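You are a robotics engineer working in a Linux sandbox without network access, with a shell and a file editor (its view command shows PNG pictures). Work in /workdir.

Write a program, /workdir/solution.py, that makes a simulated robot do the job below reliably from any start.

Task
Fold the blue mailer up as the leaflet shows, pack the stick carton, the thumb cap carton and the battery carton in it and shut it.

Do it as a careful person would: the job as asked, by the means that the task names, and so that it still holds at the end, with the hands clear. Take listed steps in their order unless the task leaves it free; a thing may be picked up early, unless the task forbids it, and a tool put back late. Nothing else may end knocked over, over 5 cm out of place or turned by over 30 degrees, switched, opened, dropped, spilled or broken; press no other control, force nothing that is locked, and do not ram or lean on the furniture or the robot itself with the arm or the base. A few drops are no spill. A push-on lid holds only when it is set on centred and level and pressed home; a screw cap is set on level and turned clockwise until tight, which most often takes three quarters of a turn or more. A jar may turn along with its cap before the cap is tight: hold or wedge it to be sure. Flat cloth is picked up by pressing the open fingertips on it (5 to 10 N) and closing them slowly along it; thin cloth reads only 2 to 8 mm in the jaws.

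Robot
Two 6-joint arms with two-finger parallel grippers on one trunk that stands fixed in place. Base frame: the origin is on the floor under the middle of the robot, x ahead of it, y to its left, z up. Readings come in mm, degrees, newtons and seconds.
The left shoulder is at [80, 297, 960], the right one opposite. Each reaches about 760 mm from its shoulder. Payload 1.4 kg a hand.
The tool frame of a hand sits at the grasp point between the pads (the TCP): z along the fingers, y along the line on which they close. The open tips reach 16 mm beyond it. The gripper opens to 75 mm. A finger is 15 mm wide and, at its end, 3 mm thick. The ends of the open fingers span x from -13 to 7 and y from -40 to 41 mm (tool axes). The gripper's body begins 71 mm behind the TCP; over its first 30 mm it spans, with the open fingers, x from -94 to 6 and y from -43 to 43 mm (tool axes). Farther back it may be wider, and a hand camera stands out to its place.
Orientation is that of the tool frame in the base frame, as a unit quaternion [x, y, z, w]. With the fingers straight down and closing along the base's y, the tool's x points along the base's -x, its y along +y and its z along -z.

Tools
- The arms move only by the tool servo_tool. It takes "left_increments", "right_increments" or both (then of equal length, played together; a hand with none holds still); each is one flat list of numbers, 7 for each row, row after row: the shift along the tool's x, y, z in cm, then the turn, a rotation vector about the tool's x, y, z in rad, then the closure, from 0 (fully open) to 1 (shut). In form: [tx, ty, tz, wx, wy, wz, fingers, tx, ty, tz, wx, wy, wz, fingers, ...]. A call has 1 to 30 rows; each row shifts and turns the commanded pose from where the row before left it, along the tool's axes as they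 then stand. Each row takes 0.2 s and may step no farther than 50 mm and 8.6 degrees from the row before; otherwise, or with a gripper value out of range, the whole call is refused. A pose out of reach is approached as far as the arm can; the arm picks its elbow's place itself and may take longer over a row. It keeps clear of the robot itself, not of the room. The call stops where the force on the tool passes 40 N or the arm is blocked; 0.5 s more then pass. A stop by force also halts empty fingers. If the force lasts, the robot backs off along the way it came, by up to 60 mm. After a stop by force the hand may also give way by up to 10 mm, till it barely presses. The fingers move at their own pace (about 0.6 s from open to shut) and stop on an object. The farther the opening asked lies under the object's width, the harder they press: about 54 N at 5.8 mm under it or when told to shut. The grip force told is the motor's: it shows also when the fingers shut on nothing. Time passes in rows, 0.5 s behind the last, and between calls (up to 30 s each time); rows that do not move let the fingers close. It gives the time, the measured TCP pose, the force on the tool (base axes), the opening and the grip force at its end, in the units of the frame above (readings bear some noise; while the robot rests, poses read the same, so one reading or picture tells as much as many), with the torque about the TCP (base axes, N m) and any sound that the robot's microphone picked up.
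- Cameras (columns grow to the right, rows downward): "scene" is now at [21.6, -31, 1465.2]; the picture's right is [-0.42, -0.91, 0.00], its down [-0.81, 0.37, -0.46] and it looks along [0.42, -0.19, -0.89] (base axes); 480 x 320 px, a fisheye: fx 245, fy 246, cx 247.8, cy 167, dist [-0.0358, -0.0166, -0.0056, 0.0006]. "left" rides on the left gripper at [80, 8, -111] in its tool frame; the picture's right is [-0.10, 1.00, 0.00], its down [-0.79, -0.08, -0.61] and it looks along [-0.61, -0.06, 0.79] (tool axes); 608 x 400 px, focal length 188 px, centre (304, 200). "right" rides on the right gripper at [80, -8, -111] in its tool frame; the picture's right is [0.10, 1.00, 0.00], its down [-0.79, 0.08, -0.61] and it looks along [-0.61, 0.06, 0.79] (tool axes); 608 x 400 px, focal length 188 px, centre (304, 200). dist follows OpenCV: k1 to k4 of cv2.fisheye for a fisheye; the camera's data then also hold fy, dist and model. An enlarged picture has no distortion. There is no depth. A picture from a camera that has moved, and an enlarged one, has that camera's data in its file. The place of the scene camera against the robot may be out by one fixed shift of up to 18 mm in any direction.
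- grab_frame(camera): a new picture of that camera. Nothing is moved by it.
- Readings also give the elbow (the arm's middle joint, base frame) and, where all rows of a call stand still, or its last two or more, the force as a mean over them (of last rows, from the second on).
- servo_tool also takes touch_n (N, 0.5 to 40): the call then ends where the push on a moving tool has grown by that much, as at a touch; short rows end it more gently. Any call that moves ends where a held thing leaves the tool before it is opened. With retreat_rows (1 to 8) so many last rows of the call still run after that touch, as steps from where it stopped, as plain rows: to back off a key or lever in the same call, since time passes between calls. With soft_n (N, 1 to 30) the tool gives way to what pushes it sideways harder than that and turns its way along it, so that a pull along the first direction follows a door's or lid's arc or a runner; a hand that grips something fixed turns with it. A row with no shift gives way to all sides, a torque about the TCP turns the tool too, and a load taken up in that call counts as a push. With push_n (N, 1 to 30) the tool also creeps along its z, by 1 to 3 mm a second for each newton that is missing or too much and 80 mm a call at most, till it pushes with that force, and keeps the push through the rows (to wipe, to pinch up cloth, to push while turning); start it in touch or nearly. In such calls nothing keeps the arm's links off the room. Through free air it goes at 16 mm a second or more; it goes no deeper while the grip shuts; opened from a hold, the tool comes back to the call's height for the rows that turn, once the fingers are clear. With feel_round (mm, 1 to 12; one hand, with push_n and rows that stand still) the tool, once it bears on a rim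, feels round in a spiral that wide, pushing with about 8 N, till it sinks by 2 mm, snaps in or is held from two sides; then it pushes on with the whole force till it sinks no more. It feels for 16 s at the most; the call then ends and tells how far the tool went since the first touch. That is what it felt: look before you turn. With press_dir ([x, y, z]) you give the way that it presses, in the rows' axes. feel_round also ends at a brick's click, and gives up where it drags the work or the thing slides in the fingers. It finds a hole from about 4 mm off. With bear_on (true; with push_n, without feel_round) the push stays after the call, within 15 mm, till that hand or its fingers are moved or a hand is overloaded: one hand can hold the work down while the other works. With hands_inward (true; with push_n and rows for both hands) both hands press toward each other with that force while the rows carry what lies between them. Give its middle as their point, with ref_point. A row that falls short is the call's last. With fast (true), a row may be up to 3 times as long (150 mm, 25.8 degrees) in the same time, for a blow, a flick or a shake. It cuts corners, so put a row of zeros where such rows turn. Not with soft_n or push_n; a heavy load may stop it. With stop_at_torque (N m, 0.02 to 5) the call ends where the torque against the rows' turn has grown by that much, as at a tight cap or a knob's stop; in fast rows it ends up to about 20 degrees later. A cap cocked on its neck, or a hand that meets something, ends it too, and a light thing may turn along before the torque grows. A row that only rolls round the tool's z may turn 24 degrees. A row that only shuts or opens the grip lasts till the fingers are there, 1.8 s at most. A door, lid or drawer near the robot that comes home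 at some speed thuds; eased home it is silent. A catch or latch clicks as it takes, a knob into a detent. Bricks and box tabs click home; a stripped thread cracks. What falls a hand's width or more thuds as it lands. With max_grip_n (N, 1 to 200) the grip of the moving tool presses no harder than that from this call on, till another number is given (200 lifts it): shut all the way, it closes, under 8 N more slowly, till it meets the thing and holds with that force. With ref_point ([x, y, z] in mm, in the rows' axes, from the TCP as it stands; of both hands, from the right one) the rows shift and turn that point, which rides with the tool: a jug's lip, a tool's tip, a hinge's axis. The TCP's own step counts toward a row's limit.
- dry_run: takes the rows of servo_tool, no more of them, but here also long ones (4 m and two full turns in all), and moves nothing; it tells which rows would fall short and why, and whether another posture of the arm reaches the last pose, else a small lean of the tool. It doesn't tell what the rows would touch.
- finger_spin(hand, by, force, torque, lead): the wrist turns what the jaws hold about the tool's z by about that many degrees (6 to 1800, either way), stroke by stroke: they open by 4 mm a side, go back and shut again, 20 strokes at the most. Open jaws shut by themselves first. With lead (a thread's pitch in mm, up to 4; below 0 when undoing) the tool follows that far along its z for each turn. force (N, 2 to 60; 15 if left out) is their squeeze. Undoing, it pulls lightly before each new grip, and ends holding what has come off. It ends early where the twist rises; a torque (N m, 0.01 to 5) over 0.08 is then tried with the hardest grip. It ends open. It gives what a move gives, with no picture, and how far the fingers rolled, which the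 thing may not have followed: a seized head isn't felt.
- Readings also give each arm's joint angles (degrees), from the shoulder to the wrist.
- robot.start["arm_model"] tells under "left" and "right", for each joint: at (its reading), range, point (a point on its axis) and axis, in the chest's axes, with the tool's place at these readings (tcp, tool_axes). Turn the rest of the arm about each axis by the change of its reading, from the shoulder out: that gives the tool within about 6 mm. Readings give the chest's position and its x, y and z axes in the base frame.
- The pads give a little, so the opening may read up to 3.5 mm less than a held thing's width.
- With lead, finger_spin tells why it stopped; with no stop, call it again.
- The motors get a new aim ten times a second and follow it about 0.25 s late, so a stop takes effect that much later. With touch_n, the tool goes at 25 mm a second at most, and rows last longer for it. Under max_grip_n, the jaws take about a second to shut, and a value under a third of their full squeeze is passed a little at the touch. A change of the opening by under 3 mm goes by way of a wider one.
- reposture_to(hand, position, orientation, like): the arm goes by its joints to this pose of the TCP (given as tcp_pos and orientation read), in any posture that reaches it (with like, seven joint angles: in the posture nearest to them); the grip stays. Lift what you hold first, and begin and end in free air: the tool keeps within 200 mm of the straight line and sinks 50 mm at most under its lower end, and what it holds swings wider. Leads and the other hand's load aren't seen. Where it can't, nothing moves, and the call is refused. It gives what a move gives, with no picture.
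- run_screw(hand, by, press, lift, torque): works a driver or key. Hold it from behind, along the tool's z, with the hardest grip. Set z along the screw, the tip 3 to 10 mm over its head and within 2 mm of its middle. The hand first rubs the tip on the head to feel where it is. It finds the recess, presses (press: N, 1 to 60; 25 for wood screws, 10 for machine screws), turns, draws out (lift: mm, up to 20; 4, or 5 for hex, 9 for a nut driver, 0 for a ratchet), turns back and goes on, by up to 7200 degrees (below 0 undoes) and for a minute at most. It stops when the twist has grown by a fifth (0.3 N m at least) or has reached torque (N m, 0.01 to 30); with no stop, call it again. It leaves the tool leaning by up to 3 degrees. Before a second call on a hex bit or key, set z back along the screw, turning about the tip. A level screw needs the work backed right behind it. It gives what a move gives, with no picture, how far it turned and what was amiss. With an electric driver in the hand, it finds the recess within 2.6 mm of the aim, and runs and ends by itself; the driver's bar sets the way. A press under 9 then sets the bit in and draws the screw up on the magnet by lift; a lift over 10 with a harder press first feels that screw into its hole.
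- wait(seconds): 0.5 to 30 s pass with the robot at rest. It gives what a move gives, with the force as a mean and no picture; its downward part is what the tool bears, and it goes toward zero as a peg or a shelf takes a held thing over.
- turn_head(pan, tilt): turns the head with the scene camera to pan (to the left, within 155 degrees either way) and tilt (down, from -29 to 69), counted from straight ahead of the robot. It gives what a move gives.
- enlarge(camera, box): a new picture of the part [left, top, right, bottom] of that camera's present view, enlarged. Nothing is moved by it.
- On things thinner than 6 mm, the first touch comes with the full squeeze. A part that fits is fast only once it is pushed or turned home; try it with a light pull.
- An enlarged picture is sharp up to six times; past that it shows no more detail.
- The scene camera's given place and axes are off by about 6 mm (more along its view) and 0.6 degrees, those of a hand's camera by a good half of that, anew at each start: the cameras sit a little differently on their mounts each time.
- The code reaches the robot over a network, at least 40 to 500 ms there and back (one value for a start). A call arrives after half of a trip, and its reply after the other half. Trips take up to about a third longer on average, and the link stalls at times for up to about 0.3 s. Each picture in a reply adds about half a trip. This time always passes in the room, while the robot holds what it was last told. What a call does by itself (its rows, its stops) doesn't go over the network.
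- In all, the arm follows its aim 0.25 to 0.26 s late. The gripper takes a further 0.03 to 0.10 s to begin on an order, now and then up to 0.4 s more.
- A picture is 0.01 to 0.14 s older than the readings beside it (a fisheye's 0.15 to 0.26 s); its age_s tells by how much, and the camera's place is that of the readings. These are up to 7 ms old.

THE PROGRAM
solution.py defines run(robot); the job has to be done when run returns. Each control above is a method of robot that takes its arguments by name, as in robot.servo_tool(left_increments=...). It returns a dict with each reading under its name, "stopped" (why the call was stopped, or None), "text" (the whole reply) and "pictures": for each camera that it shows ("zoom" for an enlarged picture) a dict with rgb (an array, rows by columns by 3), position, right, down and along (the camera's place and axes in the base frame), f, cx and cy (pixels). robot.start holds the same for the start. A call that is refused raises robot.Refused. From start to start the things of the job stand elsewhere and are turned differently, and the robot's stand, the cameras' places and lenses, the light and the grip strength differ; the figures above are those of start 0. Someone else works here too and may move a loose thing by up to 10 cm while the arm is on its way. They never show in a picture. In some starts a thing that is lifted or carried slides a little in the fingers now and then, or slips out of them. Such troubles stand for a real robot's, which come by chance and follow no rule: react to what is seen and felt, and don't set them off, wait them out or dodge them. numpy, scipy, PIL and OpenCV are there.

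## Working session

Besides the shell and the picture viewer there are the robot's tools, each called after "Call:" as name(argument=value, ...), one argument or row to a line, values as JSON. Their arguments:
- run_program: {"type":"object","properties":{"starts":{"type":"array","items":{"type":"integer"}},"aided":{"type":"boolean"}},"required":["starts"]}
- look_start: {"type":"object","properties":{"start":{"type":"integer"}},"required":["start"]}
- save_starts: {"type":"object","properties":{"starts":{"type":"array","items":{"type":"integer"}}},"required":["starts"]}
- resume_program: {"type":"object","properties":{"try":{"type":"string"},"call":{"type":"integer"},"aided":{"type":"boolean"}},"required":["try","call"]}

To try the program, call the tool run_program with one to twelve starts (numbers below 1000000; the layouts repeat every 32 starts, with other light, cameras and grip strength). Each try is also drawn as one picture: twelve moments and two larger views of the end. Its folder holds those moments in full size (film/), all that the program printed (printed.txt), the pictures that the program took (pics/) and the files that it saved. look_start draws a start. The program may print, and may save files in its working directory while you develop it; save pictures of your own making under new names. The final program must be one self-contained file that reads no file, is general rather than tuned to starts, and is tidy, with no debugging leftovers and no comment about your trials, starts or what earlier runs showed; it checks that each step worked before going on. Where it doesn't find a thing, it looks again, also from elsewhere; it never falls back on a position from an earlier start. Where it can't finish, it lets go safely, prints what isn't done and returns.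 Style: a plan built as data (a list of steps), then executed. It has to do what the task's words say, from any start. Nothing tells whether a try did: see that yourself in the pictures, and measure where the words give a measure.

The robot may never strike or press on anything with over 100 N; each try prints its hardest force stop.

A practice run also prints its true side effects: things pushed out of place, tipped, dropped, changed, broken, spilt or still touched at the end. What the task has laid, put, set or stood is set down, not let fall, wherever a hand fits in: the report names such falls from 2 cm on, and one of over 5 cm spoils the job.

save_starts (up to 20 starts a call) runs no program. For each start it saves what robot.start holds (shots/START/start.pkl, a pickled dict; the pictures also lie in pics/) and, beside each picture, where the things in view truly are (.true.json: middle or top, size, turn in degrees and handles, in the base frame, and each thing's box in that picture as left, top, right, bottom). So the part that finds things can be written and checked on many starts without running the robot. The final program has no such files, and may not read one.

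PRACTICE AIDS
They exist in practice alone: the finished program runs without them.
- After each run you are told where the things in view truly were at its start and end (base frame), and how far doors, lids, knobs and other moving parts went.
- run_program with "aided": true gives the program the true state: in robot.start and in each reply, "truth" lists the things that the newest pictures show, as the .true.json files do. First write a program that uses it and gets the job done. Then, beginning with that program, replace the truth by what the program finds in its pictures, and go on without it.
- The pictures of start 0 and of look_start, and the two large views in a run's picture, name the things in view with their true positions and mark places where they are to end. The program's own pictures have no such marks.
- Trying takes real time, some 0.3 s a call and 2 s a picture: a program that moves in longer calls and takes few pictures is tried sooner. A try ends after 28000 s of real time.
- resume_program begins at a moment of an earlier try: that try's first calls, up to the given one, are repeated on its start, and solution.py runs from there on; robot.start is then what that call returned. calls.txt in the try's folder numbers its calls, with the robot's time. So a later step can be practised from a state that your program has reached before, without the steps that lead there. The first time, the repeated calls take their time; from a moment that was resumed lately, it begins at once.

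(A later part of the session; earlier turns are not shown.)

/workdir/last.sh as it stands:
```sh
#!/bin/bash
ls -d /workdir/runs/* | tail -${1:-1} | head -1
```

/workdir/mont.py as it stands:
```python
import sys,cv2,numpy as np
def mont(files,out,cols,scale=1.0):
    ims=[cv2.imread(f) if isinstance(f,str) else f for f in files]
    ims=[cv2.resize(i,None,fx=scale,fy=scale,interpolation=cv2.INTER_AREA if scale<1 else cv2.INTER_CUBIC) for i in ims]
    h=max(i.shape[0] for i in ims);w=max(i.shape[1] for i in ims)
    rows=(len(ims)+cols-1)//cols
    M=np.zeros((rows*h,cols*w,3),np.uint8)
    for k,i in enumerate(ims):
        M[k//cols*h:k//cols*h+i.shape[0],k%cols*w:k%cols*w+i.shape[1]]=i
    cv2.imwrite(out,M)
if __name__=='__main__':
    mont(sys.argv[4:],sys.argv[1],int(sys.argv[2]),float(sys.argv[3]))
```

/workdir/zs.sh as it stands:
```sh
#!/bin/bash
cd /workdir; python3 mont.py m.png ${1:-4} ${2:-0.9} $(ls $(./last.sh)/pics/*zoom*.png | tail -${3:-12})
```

```bash
cd /workdir; head -24 $(./last.sh)/printed.txt; ./zs.sh 6 0.62 18
```

```text
grip 35.3
   miss [-7.9  1.1 -0. ] [-0.  -3.4 -0. ]
   miss [-2.   0.3 -0. ] [-0.5 -0.5 -0. ]
drag tip[-105.6    0.4    5.6] aim[-102.     0.4    4.2] F[-1.1 -4.6  9. ] w30 M(397,56,741) -92 t0 FW=31
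drag tip[105.1   2.    5.3] aim[105.   -7.2   4.2] F[-1.   5.5  4.9] w30 M(397,56,741) -92 t0 FW=31
dragged  M(397,56,742) -92 t0 FW=31
## dragged call 62 M(397,56,742) -92 t0 FW=31
lead [-45.9 -30.3 -80.5]
hold tip[ 59.5 196.8   1.8] aim[ 56.8 201.4   5.9] F[ 2.1 -3.3 16.3] w12 M(397,56,742) -92 t0 
up tip[-28.6 -23.6  55. ] aim[-29.7 -25.   52.1] F[-1.3 -5.6  1.1] w56 M(397,56,742) -92 t0 FW=90
pinch tcp[-36.4 -49.5  68.3] d[0.8 2.  2.1] rot[ 0.2 -0.1  0.1] F[-0.7 -0.4  1. ] w2.7 M(397,57,742) -92 t0 FW=90
## caught call 67 M(397,57,742) -92 t0 FW=90
phi 60 tcp[-43.5 -21.1 138.5] d[ -6.3 -21.1 -16.9] rot[-5.2  1.7 -1.1] F[-0.7 -5.2  1. ] w2.7 M(410,63,788) -94 t29 BW=13 FW=68 Lid=16 RLW=2
phi 110 tcp[-46.9   8.7 129.8] d[ -9.7 -74.2 -33.1] rot[-18.2   3.6  -1.5] F[ -1.8 -10.1   2.9] w2.7 M(426,67,783) -96 t28 BW=16 FW=80 Lid=11 RBE=1 RLW=2
phi 155 tcp[-49.1  41.1  67.9] d[-11.9 -94.7 -41.4] rot[-21.9   4.2  -2.1] F[-1.2 -8.5  5. ] w3.0 M(463,65,744) -98 t2 FW=108 RBE=2 RLW=2
relaxed tcp[-39.1  39.7 154.8] d[ -1.9 -18.9 -14.1] rot[-4.2  1.2 -2.1] F[ 0.9  1.3 -1.8] w2.7 M(473,55,798) -95 t35 BW=12 FW=59 Lid=22 RBE=1 RLW=2 ROW=1
free tcp[-36.6  46.5 155.6] d[  0.5 -12.1 -13.3] rot[-3.   0.5 -1.3] F[ 0.4  1.9 -0.9] w2.7 M(487,52,806) -93 t27 BW=8 FW=65 RBE=1
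down tcp[-38.6 -48.4  67.4] d[-1.4  3.1  1.1] rot[ 1.1  0.5 -0.1] F[-0.4 -0.6  6.8] w2.7 M(391,61,741) -93 t0 BW=2 FW=89 RBE=1
## bw call 80 M(402,59,743) -92 t2 BW=2 FW=42 RBE=1
Traceback (most recent call last):
```

View /workdir/m.png

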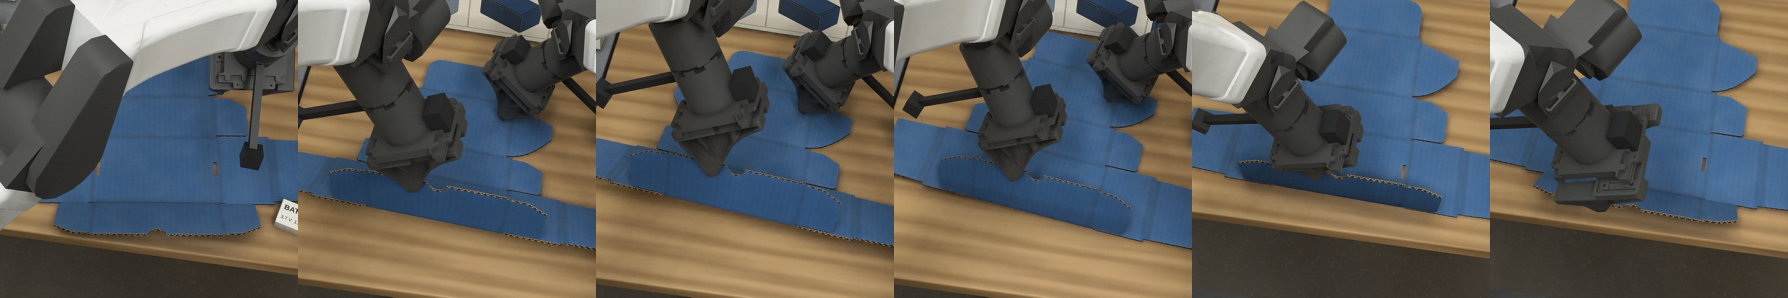

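```bash
cd /workdir; ls dev; wc -l dev/*.py; cat mk.sh
```

```text
an1.py
an2.py
an3.py
an4.py
an5.py
an6.py
base.py
dbg.py
e1.py
e2.py
e3.py
e4.py
e5.py
e6.py
fake.py
lay.py
lay2.py
off.py
p0_geom.py
p1_arm.py
p2_vision.py
p3_calib.py
p4_job.py
scan.py
st.py
vis0.py
x1.py
x10.py
x11.py
x12.py
x2.py
x3.py
x4.py
x5.py
x6.py
x7.py
x8.py
x9.py
xlib.py
   21 dev/an1.py
   29 dev/an2.py
   22 dev/an3.py
    9 dev/an4.py
   23 dev/an5.py
   22 dev/an6.py
  117 dev/base.py
   51 dev/dbg.py
   22 dev/e1.py
   15 dev/e2.py
   24 dev/e3.py
   22 dev/e4.py
   28 dev/e5.py
   19 dev/e6.py
   62 dev/fake.py
   24 dev/lay.py
   18 dev/lay2.py
    6 dev/off.py
  150 dev/p0_geom.py
  190 dev/p1_arm.py
   95 dev/p2_vision.py
   64 dev/p3_calib.py
   28 dev/p4_job.py
   12 dev/scan.py
    4 dev/st.py
   47 dev/vis0.py
   35 dev/x1.py
   25 dev/x10.py
   29 dev/x11.py
  126 dev/x12.py
   46 dev/x2.py
   18 dev/x3.py
   15 dev/x4.py
   16 dev/x5.py
   20 dev/x6.py
   18 dev/x7.py
   28 dev/x8.py
   21 dev/x9.py
   91 dev/xlib.py
 1612 total
#!/bin/bash
# mk.sh experiment.py [run_dir state_name]
cd /workdir; cat dev/p[0-9]* dev/dbg.py dev/xlib.py $1 > solution.py
if [ -n "$2" ]; then python3 - "$2" "$3" <<'P'
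import sys,base64,pickle,glob
d=sorted(glob.glob(f'runs/{sys.argv[1]}*'))[-1]
b=open(f'{d}/st_{sys.argv[2]}.pkl','rb').read()
open('solution.py','a').write(f"\nSTATE={base64.b64encode(b)!r}\n"); print('resume',d,'call',pickle.loads(b)['n'])
P
fi
python3 -m py_compile solution.py
```

```bash
cd /workdir; cat dev/p0_geom.py dev/p1_arm.py dev/p4_job.py
```

```text
import cv2
import numpy as np
from scipy.optimize import least_squares
from scipy.spatial.transform import Rotation

HANDS = {"left": 1, "right": -1}
X, Y, Z = np.eye(3)


class Failed(Exception):
    """A step that could not be done."""


# ---------------------------------------------------------------- geometry

def vec(*values):
    return np.hstack(values).astype(float)


def unit(v):
    v = np.asarray(v, float)
    return v / np.linalg.norm(v)


def turn(rotvec):
    """Rotation matrix of a rotation vector in degrees."""
    return cv2.Rodrigues(np.radians(np.asarray(rotvec, float)))[0]


def turn_of(R):
    """Rotation vector, in degrees, of a rotation matrix."""
    return np.degrees(Rotation.from_matrix(R).as_rotvec())


def cos(deg):
    return np.cos(np.radians(deg))


def sin(deg):
    return np.sin(np.radians(deg))


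def heading(v):
    return np.degrees(np.arctan2(v[1], v[0]))


def wrap(deg, period=360):
    return (deg + period / 2) % period - period / 2


def lean(azimuth, tilt):
    """The downward direction, leant by tilt so that it points toward azimuth."""
    return vec(sin(tilt) * cos(azimuth), sin(tilt) * sin(azimuth), -cos(tilt))


def tool_axes(z, x):
    """Tool axes with the fingers along z and the camera's side toward x."""
    z = unit(z)
    y = unit(np.cross(z, x))
    return np.column_stack([np.cross(y, z), y, z])


class Frame:
    """A rigid placement: origin p and axes R."""

    def __init__(self, p=(0, 0, 0), R=np.eye(3)):
        self.p, self.R = np.array(p, float), np.array(R, float)

    def __call__(self, points):
        return np.asarray(points, float) @ self.R.T + self.p

    def __matmul__(self, other):
        return Frame(self(other.p), self.R @ other.R)

    def inverse(self):
        return Frame(-self.R.T @ self.p, self.R.T)

    def toward(self, other, share):
        return Frame(self.p + share * (other.p - self.p), self.R @ turn(share * turn_of(self.R.T @ other.R)))


def level_frame(x, y, z, yaw):
    return Frame((x, y, z), turn(Z * yaw))


# -------------------------------------------------------------- kinematics

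WRIST_TO_TCP = vec(44, 0, 166.3)
TIP = vec(0, 0, 16)
OPENING = 75.0


def shoulder(hand):
    return vec(60, 300 * HANDS[hand], 960)


def chain(hand, q):
    """Tool frame, joint points and joint axes at the angles q."""
    s = HANDS[hand]
    links = (((0, 0, 0), -s * Z, 0), ((20, 0, 0), Y, 0), ((0, 0, 264), Y, 0),
             ((-60, 0, 245), Y, 0), ((0, 0, 74), -s * X, 90), ((0, 0, 0), -s * Z, 0))
    p, R, points, axes = shoulder(hand), np.eye(3), [], []
    for angle, (link, axis, zero) in zip(q, links):
        p = p + R @ link
        points.append(p)
        axes.append(R @ axis)
        R = R @ turn(axis * (angle - zero))
    return Frame(p + R @ WRIST_TO_TCP, R), np.array(points), np.array(axes)


def solve_joints(hand, tool):
    """Joint angles for a tool frame, and how far (degrees) they stay from their limits."""
    s = HANDS[hand]
    wrist = tool(-WRIST_TO_TCP) - shoulder(hand)
    yaw = heading(wrist)
    M = turn(-Z * yaw) @ tool.R
    pitch = wrap(np.degrees(np.arctan2(M[0, 2], M[2, 2])) - 120) + 120
    side = -np.degrees(np.arcsin(np.clip(M[1, 2], -1, 1)))
    roll = np.degrees(np.arctan2(M[1, 0], M[1, 1]))
    r, z = np.hypot(*wrist[:2]) - 20 - 74 * sin(pitch), wrist[2] - 74 * cos(pitch)
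    upper, fore, span = 264.0, 252.24, np.hypot(r, z)
    bend = np.arccos(np.clip((span ** 2 - upper ** 2 - fore ** 2) / (2 * upper * fore), -1, 1))
    lift = np.degrees(np.arctan2(r, z) - np.arctan2(fore * np.sin(bend), upper + fore * np.cos(bend)))
    elbow = np.degrees(bend) + 13.76
    q = vec(-s * yaw, lift, elbow, pitch - lift - elbow, 90 - s * side, -s * roll)
    margin = min(88 - abs(q[3]), 88 - abs(side), 118 - abs(roll), 175 - elbow, (upper + fore - span) / 2)
    return q, margin


HAND_POINTS = np.array([(0, 0, 10), (88, 0, -124), (-70, 0, -85), (-44, 0, -130), (-20, 45, -65), (-20, -45, -65),
                        -WRIST_TO_TCP])
HAND_RADII = vec(0, 3, 24, 15, 0, 0, 15)


def chest_clearance(tool):
    """How far (mm) the hand stays from the robot's chest."""
    points = tool(HAND_POINTS)
    return (np.hypot(np.maximum(points[:, 0] - 135, 0), np.maximum(points[:, 2] - 875, 0)) - 42 - HAND_RADII).min()


def joint_torques(points, axes, at, force):
    return np.cross(axes, at - points) @ force / 1000


def gravity_torques(tool, points, axes):
    masses = ((1.5, points[1:3].mean(0), 2), (1.0, points[2:4].mean(0), 3), (0.45, points[3], 3),
              (0.4, points[4], 4), (0.7, tool((-40, 0, -95)), 6))
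    return sum(joint_torques(points, axes, at, -9.81 * kg * Z) * (np.arange(6) < n) for kg, at, n in masses)


# -------------------------------------------------------------------- arms

STIFFNESS = np.radians([80, 80, 80, 15, 10, 10])
TRAIL = vec(0.22, 0.75, 0.45, 0.33, 0.45, 0.38)
SAG = vec(0, 0.1, 0.1, 0.45, 0.15, 0)


class Aim:
    """A waypoint: a tool frame, the opening and the force that the fingertips are to give."""

    def __init__(self, tool, opening=0.0, force=(0, 0, 0), touch=TIP, step=None):
        self.tool, self.opening, self.force = tool, float(opening), np.array(force, float)
        self.touch, self.step = np.array(touch, float), step

    def slowly(self, step=4):
        return Aim(self.tool, self.opening, self.force, self.touch, step)

    def toward(self, other, share):
        return Aim(self.tool.toward(other.tool, share), self.opening + share * (other.opening - self.opening),
                   self.force + share * (other.force - self.force), self.touch + share * (other.touch - self.touch))

    def shifted(self, shift, force=(0, 0, 0)):
        return Aim(Frame(self.tool.p + shift, self.tool.R), self.opening, force, self.touch)

    def opened(self, opening):
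        return Aim(self.tool, opening, self.force, self.touch)


class Arm:
    """One arm: what it reads, what it was told, and how both differ from where it truly is."""

    def __init__(self, hand, reply):
        self.hand = hand
        self.errors = np.zeros(18)
        self.read(reply)
        self.settle()

    def read(self, reply):
        self.reading = Frame(reply[self.hand + "_tcp_pos"],
                             Rotation.from_quat(reply[self.hand + "_orientation"]).as_matrix())
        self.opening = reply[self.hand + "_grip_width"]
        self.force = vec(reply[self.hand + "_wrist_force"])

    def settle(self):
        """Take the measured pose as the commanded one, as the robot does after a stop."""
        self.command = self.reading
        self.aim = Aim(self.tool, getattr(self, "aim", self).opening)
        self.joints = solve_joints(self.hand, self.reading)[0]
        self.slack = np.zeros(6)

    def base_error(self, errors):
        pivot = shoulder(self.hand)
        return Frame(pivot + errors[:3], turn(errors[3:6])) @ Frame(-pivot)

    def true_tool(self, reading, errors):
        q = solve_joints(self.hand, reading)[0]
        q = q + errors[6:12] + SAG * gravity_torques(*chain(self.hand, q))
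        return self.base_error(errors) @ chain(self.hand, q)[0]

    def mount_error(self, errors):
        return Frame(errors[12:15], turn(errors[15:18]))

    @property
    def tool(self):
        return self.true_tool(self.reading, self.errors)

    def joints_for(self, tool):
        q, margin = solve_joints(self.hand, self.base_error(self.errors).inverse() @ tool)
        return q - self.errors[6:12] - SAG * gravity_torques(*chain(self.hand, q)), margin

    def margin(self, aims):
        room = []
        for aim in aims:
            q, margin = self.joints_for(aim.tool)
            tool = chain(self.hand, q)[0]
            room.append(min(solve_joints(self.hand, tool)[1], chest_clearance(tool)) if margin > 0 else margin)
        return min(room)

    def path(self, aims, usual):
        """The waypoints filled in so that no step is longer than step mm or 6 degrees."""
        filled, last = [], self.aim
        for aim in aims:
            step = aim.step or usual
            length = max(np.linalg.norm(aim.tool.p - last.tool.p) / step,
                         np.linalg.norm(turn_of(last.tool.R.T @ aim.tool.R)) / min(6, step / 3),
                         np.linalg.norm(aim.force - last.force) / 5)
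            count = max(1, int(np.ceil(length - 1e-6)))
            filled += [last.toward(aim, (i + 1) / count) for i in range(count)]
            last = aim
        return filled

    def rows_to(self, aim):
        """Servo rows to one waypoint, leading the joints by their friction and by the wanted force."""
        q = self.joints_for(aim.tool)[0]
        tool, points, axes = chain(self.hand, q)
        self.slack = np.clip(self.slack + 2 * (q - self.joints), -TRAIL, TRAIL)
        lead = joint_torques(points, axes, tool(aim.touch), aim.force) / STIFFNESS
        goal = chain(self.hand, q + self.slack + lead)[0]
        size = max(np.linalg.norm(goal.p - self.command.p) / 48,
                   np.linalg.norm(turn_of(self.command.R.T @ goal.R)) / 8.4)
        count, start, rows = max(1, int(np.ceil(size))), self.command, []
        for i in range(count):
            following = start.toward(goal, (i + 1) / count)
            step = self.command.inverse() @ following
            rows.append([*step.p / 10, *np.radians(turn_of(step.R)), np.clip(1 - aim.opening / OPENING, 0, 1)])
            self.command = following
        self.aim, self.joints = aim, q
        return rows


class Body:
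    """The robot with both arms."""

    def __init__(self, robot):
        self.robot = robot
        self.arms = {hand: Arm(hand, robot.start) for hand in HANDS}
        self.head_error = Frame()
        self.reply = robot.start

    def note(self, reply):
        self.reply = reply
        for arm in self.arms.values():
            arm.read(reply)

    def move(self, step=30, grip=None, **ways):
        """Play lists of waypoints, one list for each hand named; False if the robot stopped early."""
        paths = {hand: self.arms[hand].path(aims, step) for hand, aims in ways.items()}
        rows = {hand: [] for hand in paths}
        for i in range(max(map(len, paths.values()))):
            for hand, path in paths.items():
                rows[hand] += self.arms[hand].rows_to(path[min(i, len(path) - 1)])
            longest = max(map(len, rows.values()))
            for played in rows.values():
                played += [[0] * 6 + played[-1][6:]] * (longest - len(played))
        for first in range(0, longest, 30):
            self.note(self.robot.servo_tool(**({'max_grip_n': grip} if grip else {}), **{
                hand + "_increments": [float(v) for row in played[first:first + 30] for v in row]
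                for hand, played in rows.items()}))
            if self.reply["stopped"] or "out of reach" in self.reply["text"]:
                self.halted()
                return False
        return True

    def halted(self):
        print("STOPPED", self.reply["stopped"] or [l for l in self.reply["text"].splitlines() if "reach" in l])
        for arm in self.arms.values():
            arm.settle()

    def swing(self, hand, aim):
        """Waypoints to an aim along a straight line of the joints."""
        arm = self.arms[hand]
        start, end = (solve_joints(hand, a.tool)[0] for a in (arm.aim, aim))
        count = int(np.abs(end - start).max() / 5) + 1
        return [Aim(chain(hand, start + (end - start) * (i + 1) / count)[0], aim.opening) for i in range(count)]

    def reposture(self, hand, tool):
        arm = self.arms[hand]
        self.note(self.robot.reposture_to(hand=hand, position=tool.p.tolist(),
                                          orientation=Rotation.from_matrix(tool.R).as_quat().tolist()))
        arm.settle()
        arm.command = tool

    def picture(self, camera):
        data = self.robot.grab_frame(camera=camera)["pictures"][camera]
        return View(data, self.camera_error(camera))

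    def camera_error(self, camera):
        if camera == "scene":
            return self.head_error
        arm = self.arms[camera]
        return arm.tool @ arm.mount_error(arm.errors) @ arm.reading.inverse()

    def face(self, point):
        """Turn the head toward a point and take a picture."""
        way = point - self.robot.start["pictures"]["scene"]["position"][2] * Z
        tilt = np.degrees(np.arctan2(-way[2], np.hypot(*way[:2])))
        self.note(self.robot.turn_head(pan=float(heading(way)), tilt=float(min(tilt, 68))))
        self.wide = self.picture("scene")
        return self.wide

    def close_up(self, point, radius):
        """An enlarged picture from the head of what lies within radius of a point."""
        middle = self.wide.project(point)
        half = self.wide.f * radius / np.linalg.norm(point - self.wide.frame.p)
        height, width = self.wide.rgb.shape[:2]
        box = np.clip(vec(middle - half, middle + half), 0, (width, height) * 2)
        data = self.robot.enlarge(camera="scene", box=[int(v) for v in box])["pictures"]["zoom"]
        return View(data, self.head_error)


# --------------------------------------------------------------------- job

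MIRROR = np.diag([-1.0, 1, 1])


class Job:
    """What is known of the mailer, and the moves that are made on it (in the mailer's own axes)."""

    def __init__(self, robot):
        self.body = Body(robot)
        self.box = None

    def aim(self, point, R, opening=0, force=(0, 0, 0), touch=TIP, side=1):
        """The waypoint that puts the tool's point touch at a point of the mailer; side -1 mirrors it."""
        if side < 0:
            point, force = MIRROR @ vec(point), MIRROR @ vec(force)
            R, touch = MIRROR @ R * (1, -1, 1), vec(touch) * (1, -1, 1)
        return Aim(self.box @ Frame(point, R) @ Frame(-vec(touch)), opening, self.box.R @ vec(force), touch)

    def move(self, step=30, **ways):
        return self.body.move(step=step, **ways)


def lower_pad(R, opening=OPENING):
    """The tip of the pad that hangs lower, in the tool's axes."""
    return vec(0, -np.sign(R[2, 1]) * opening / 2, 16)
```

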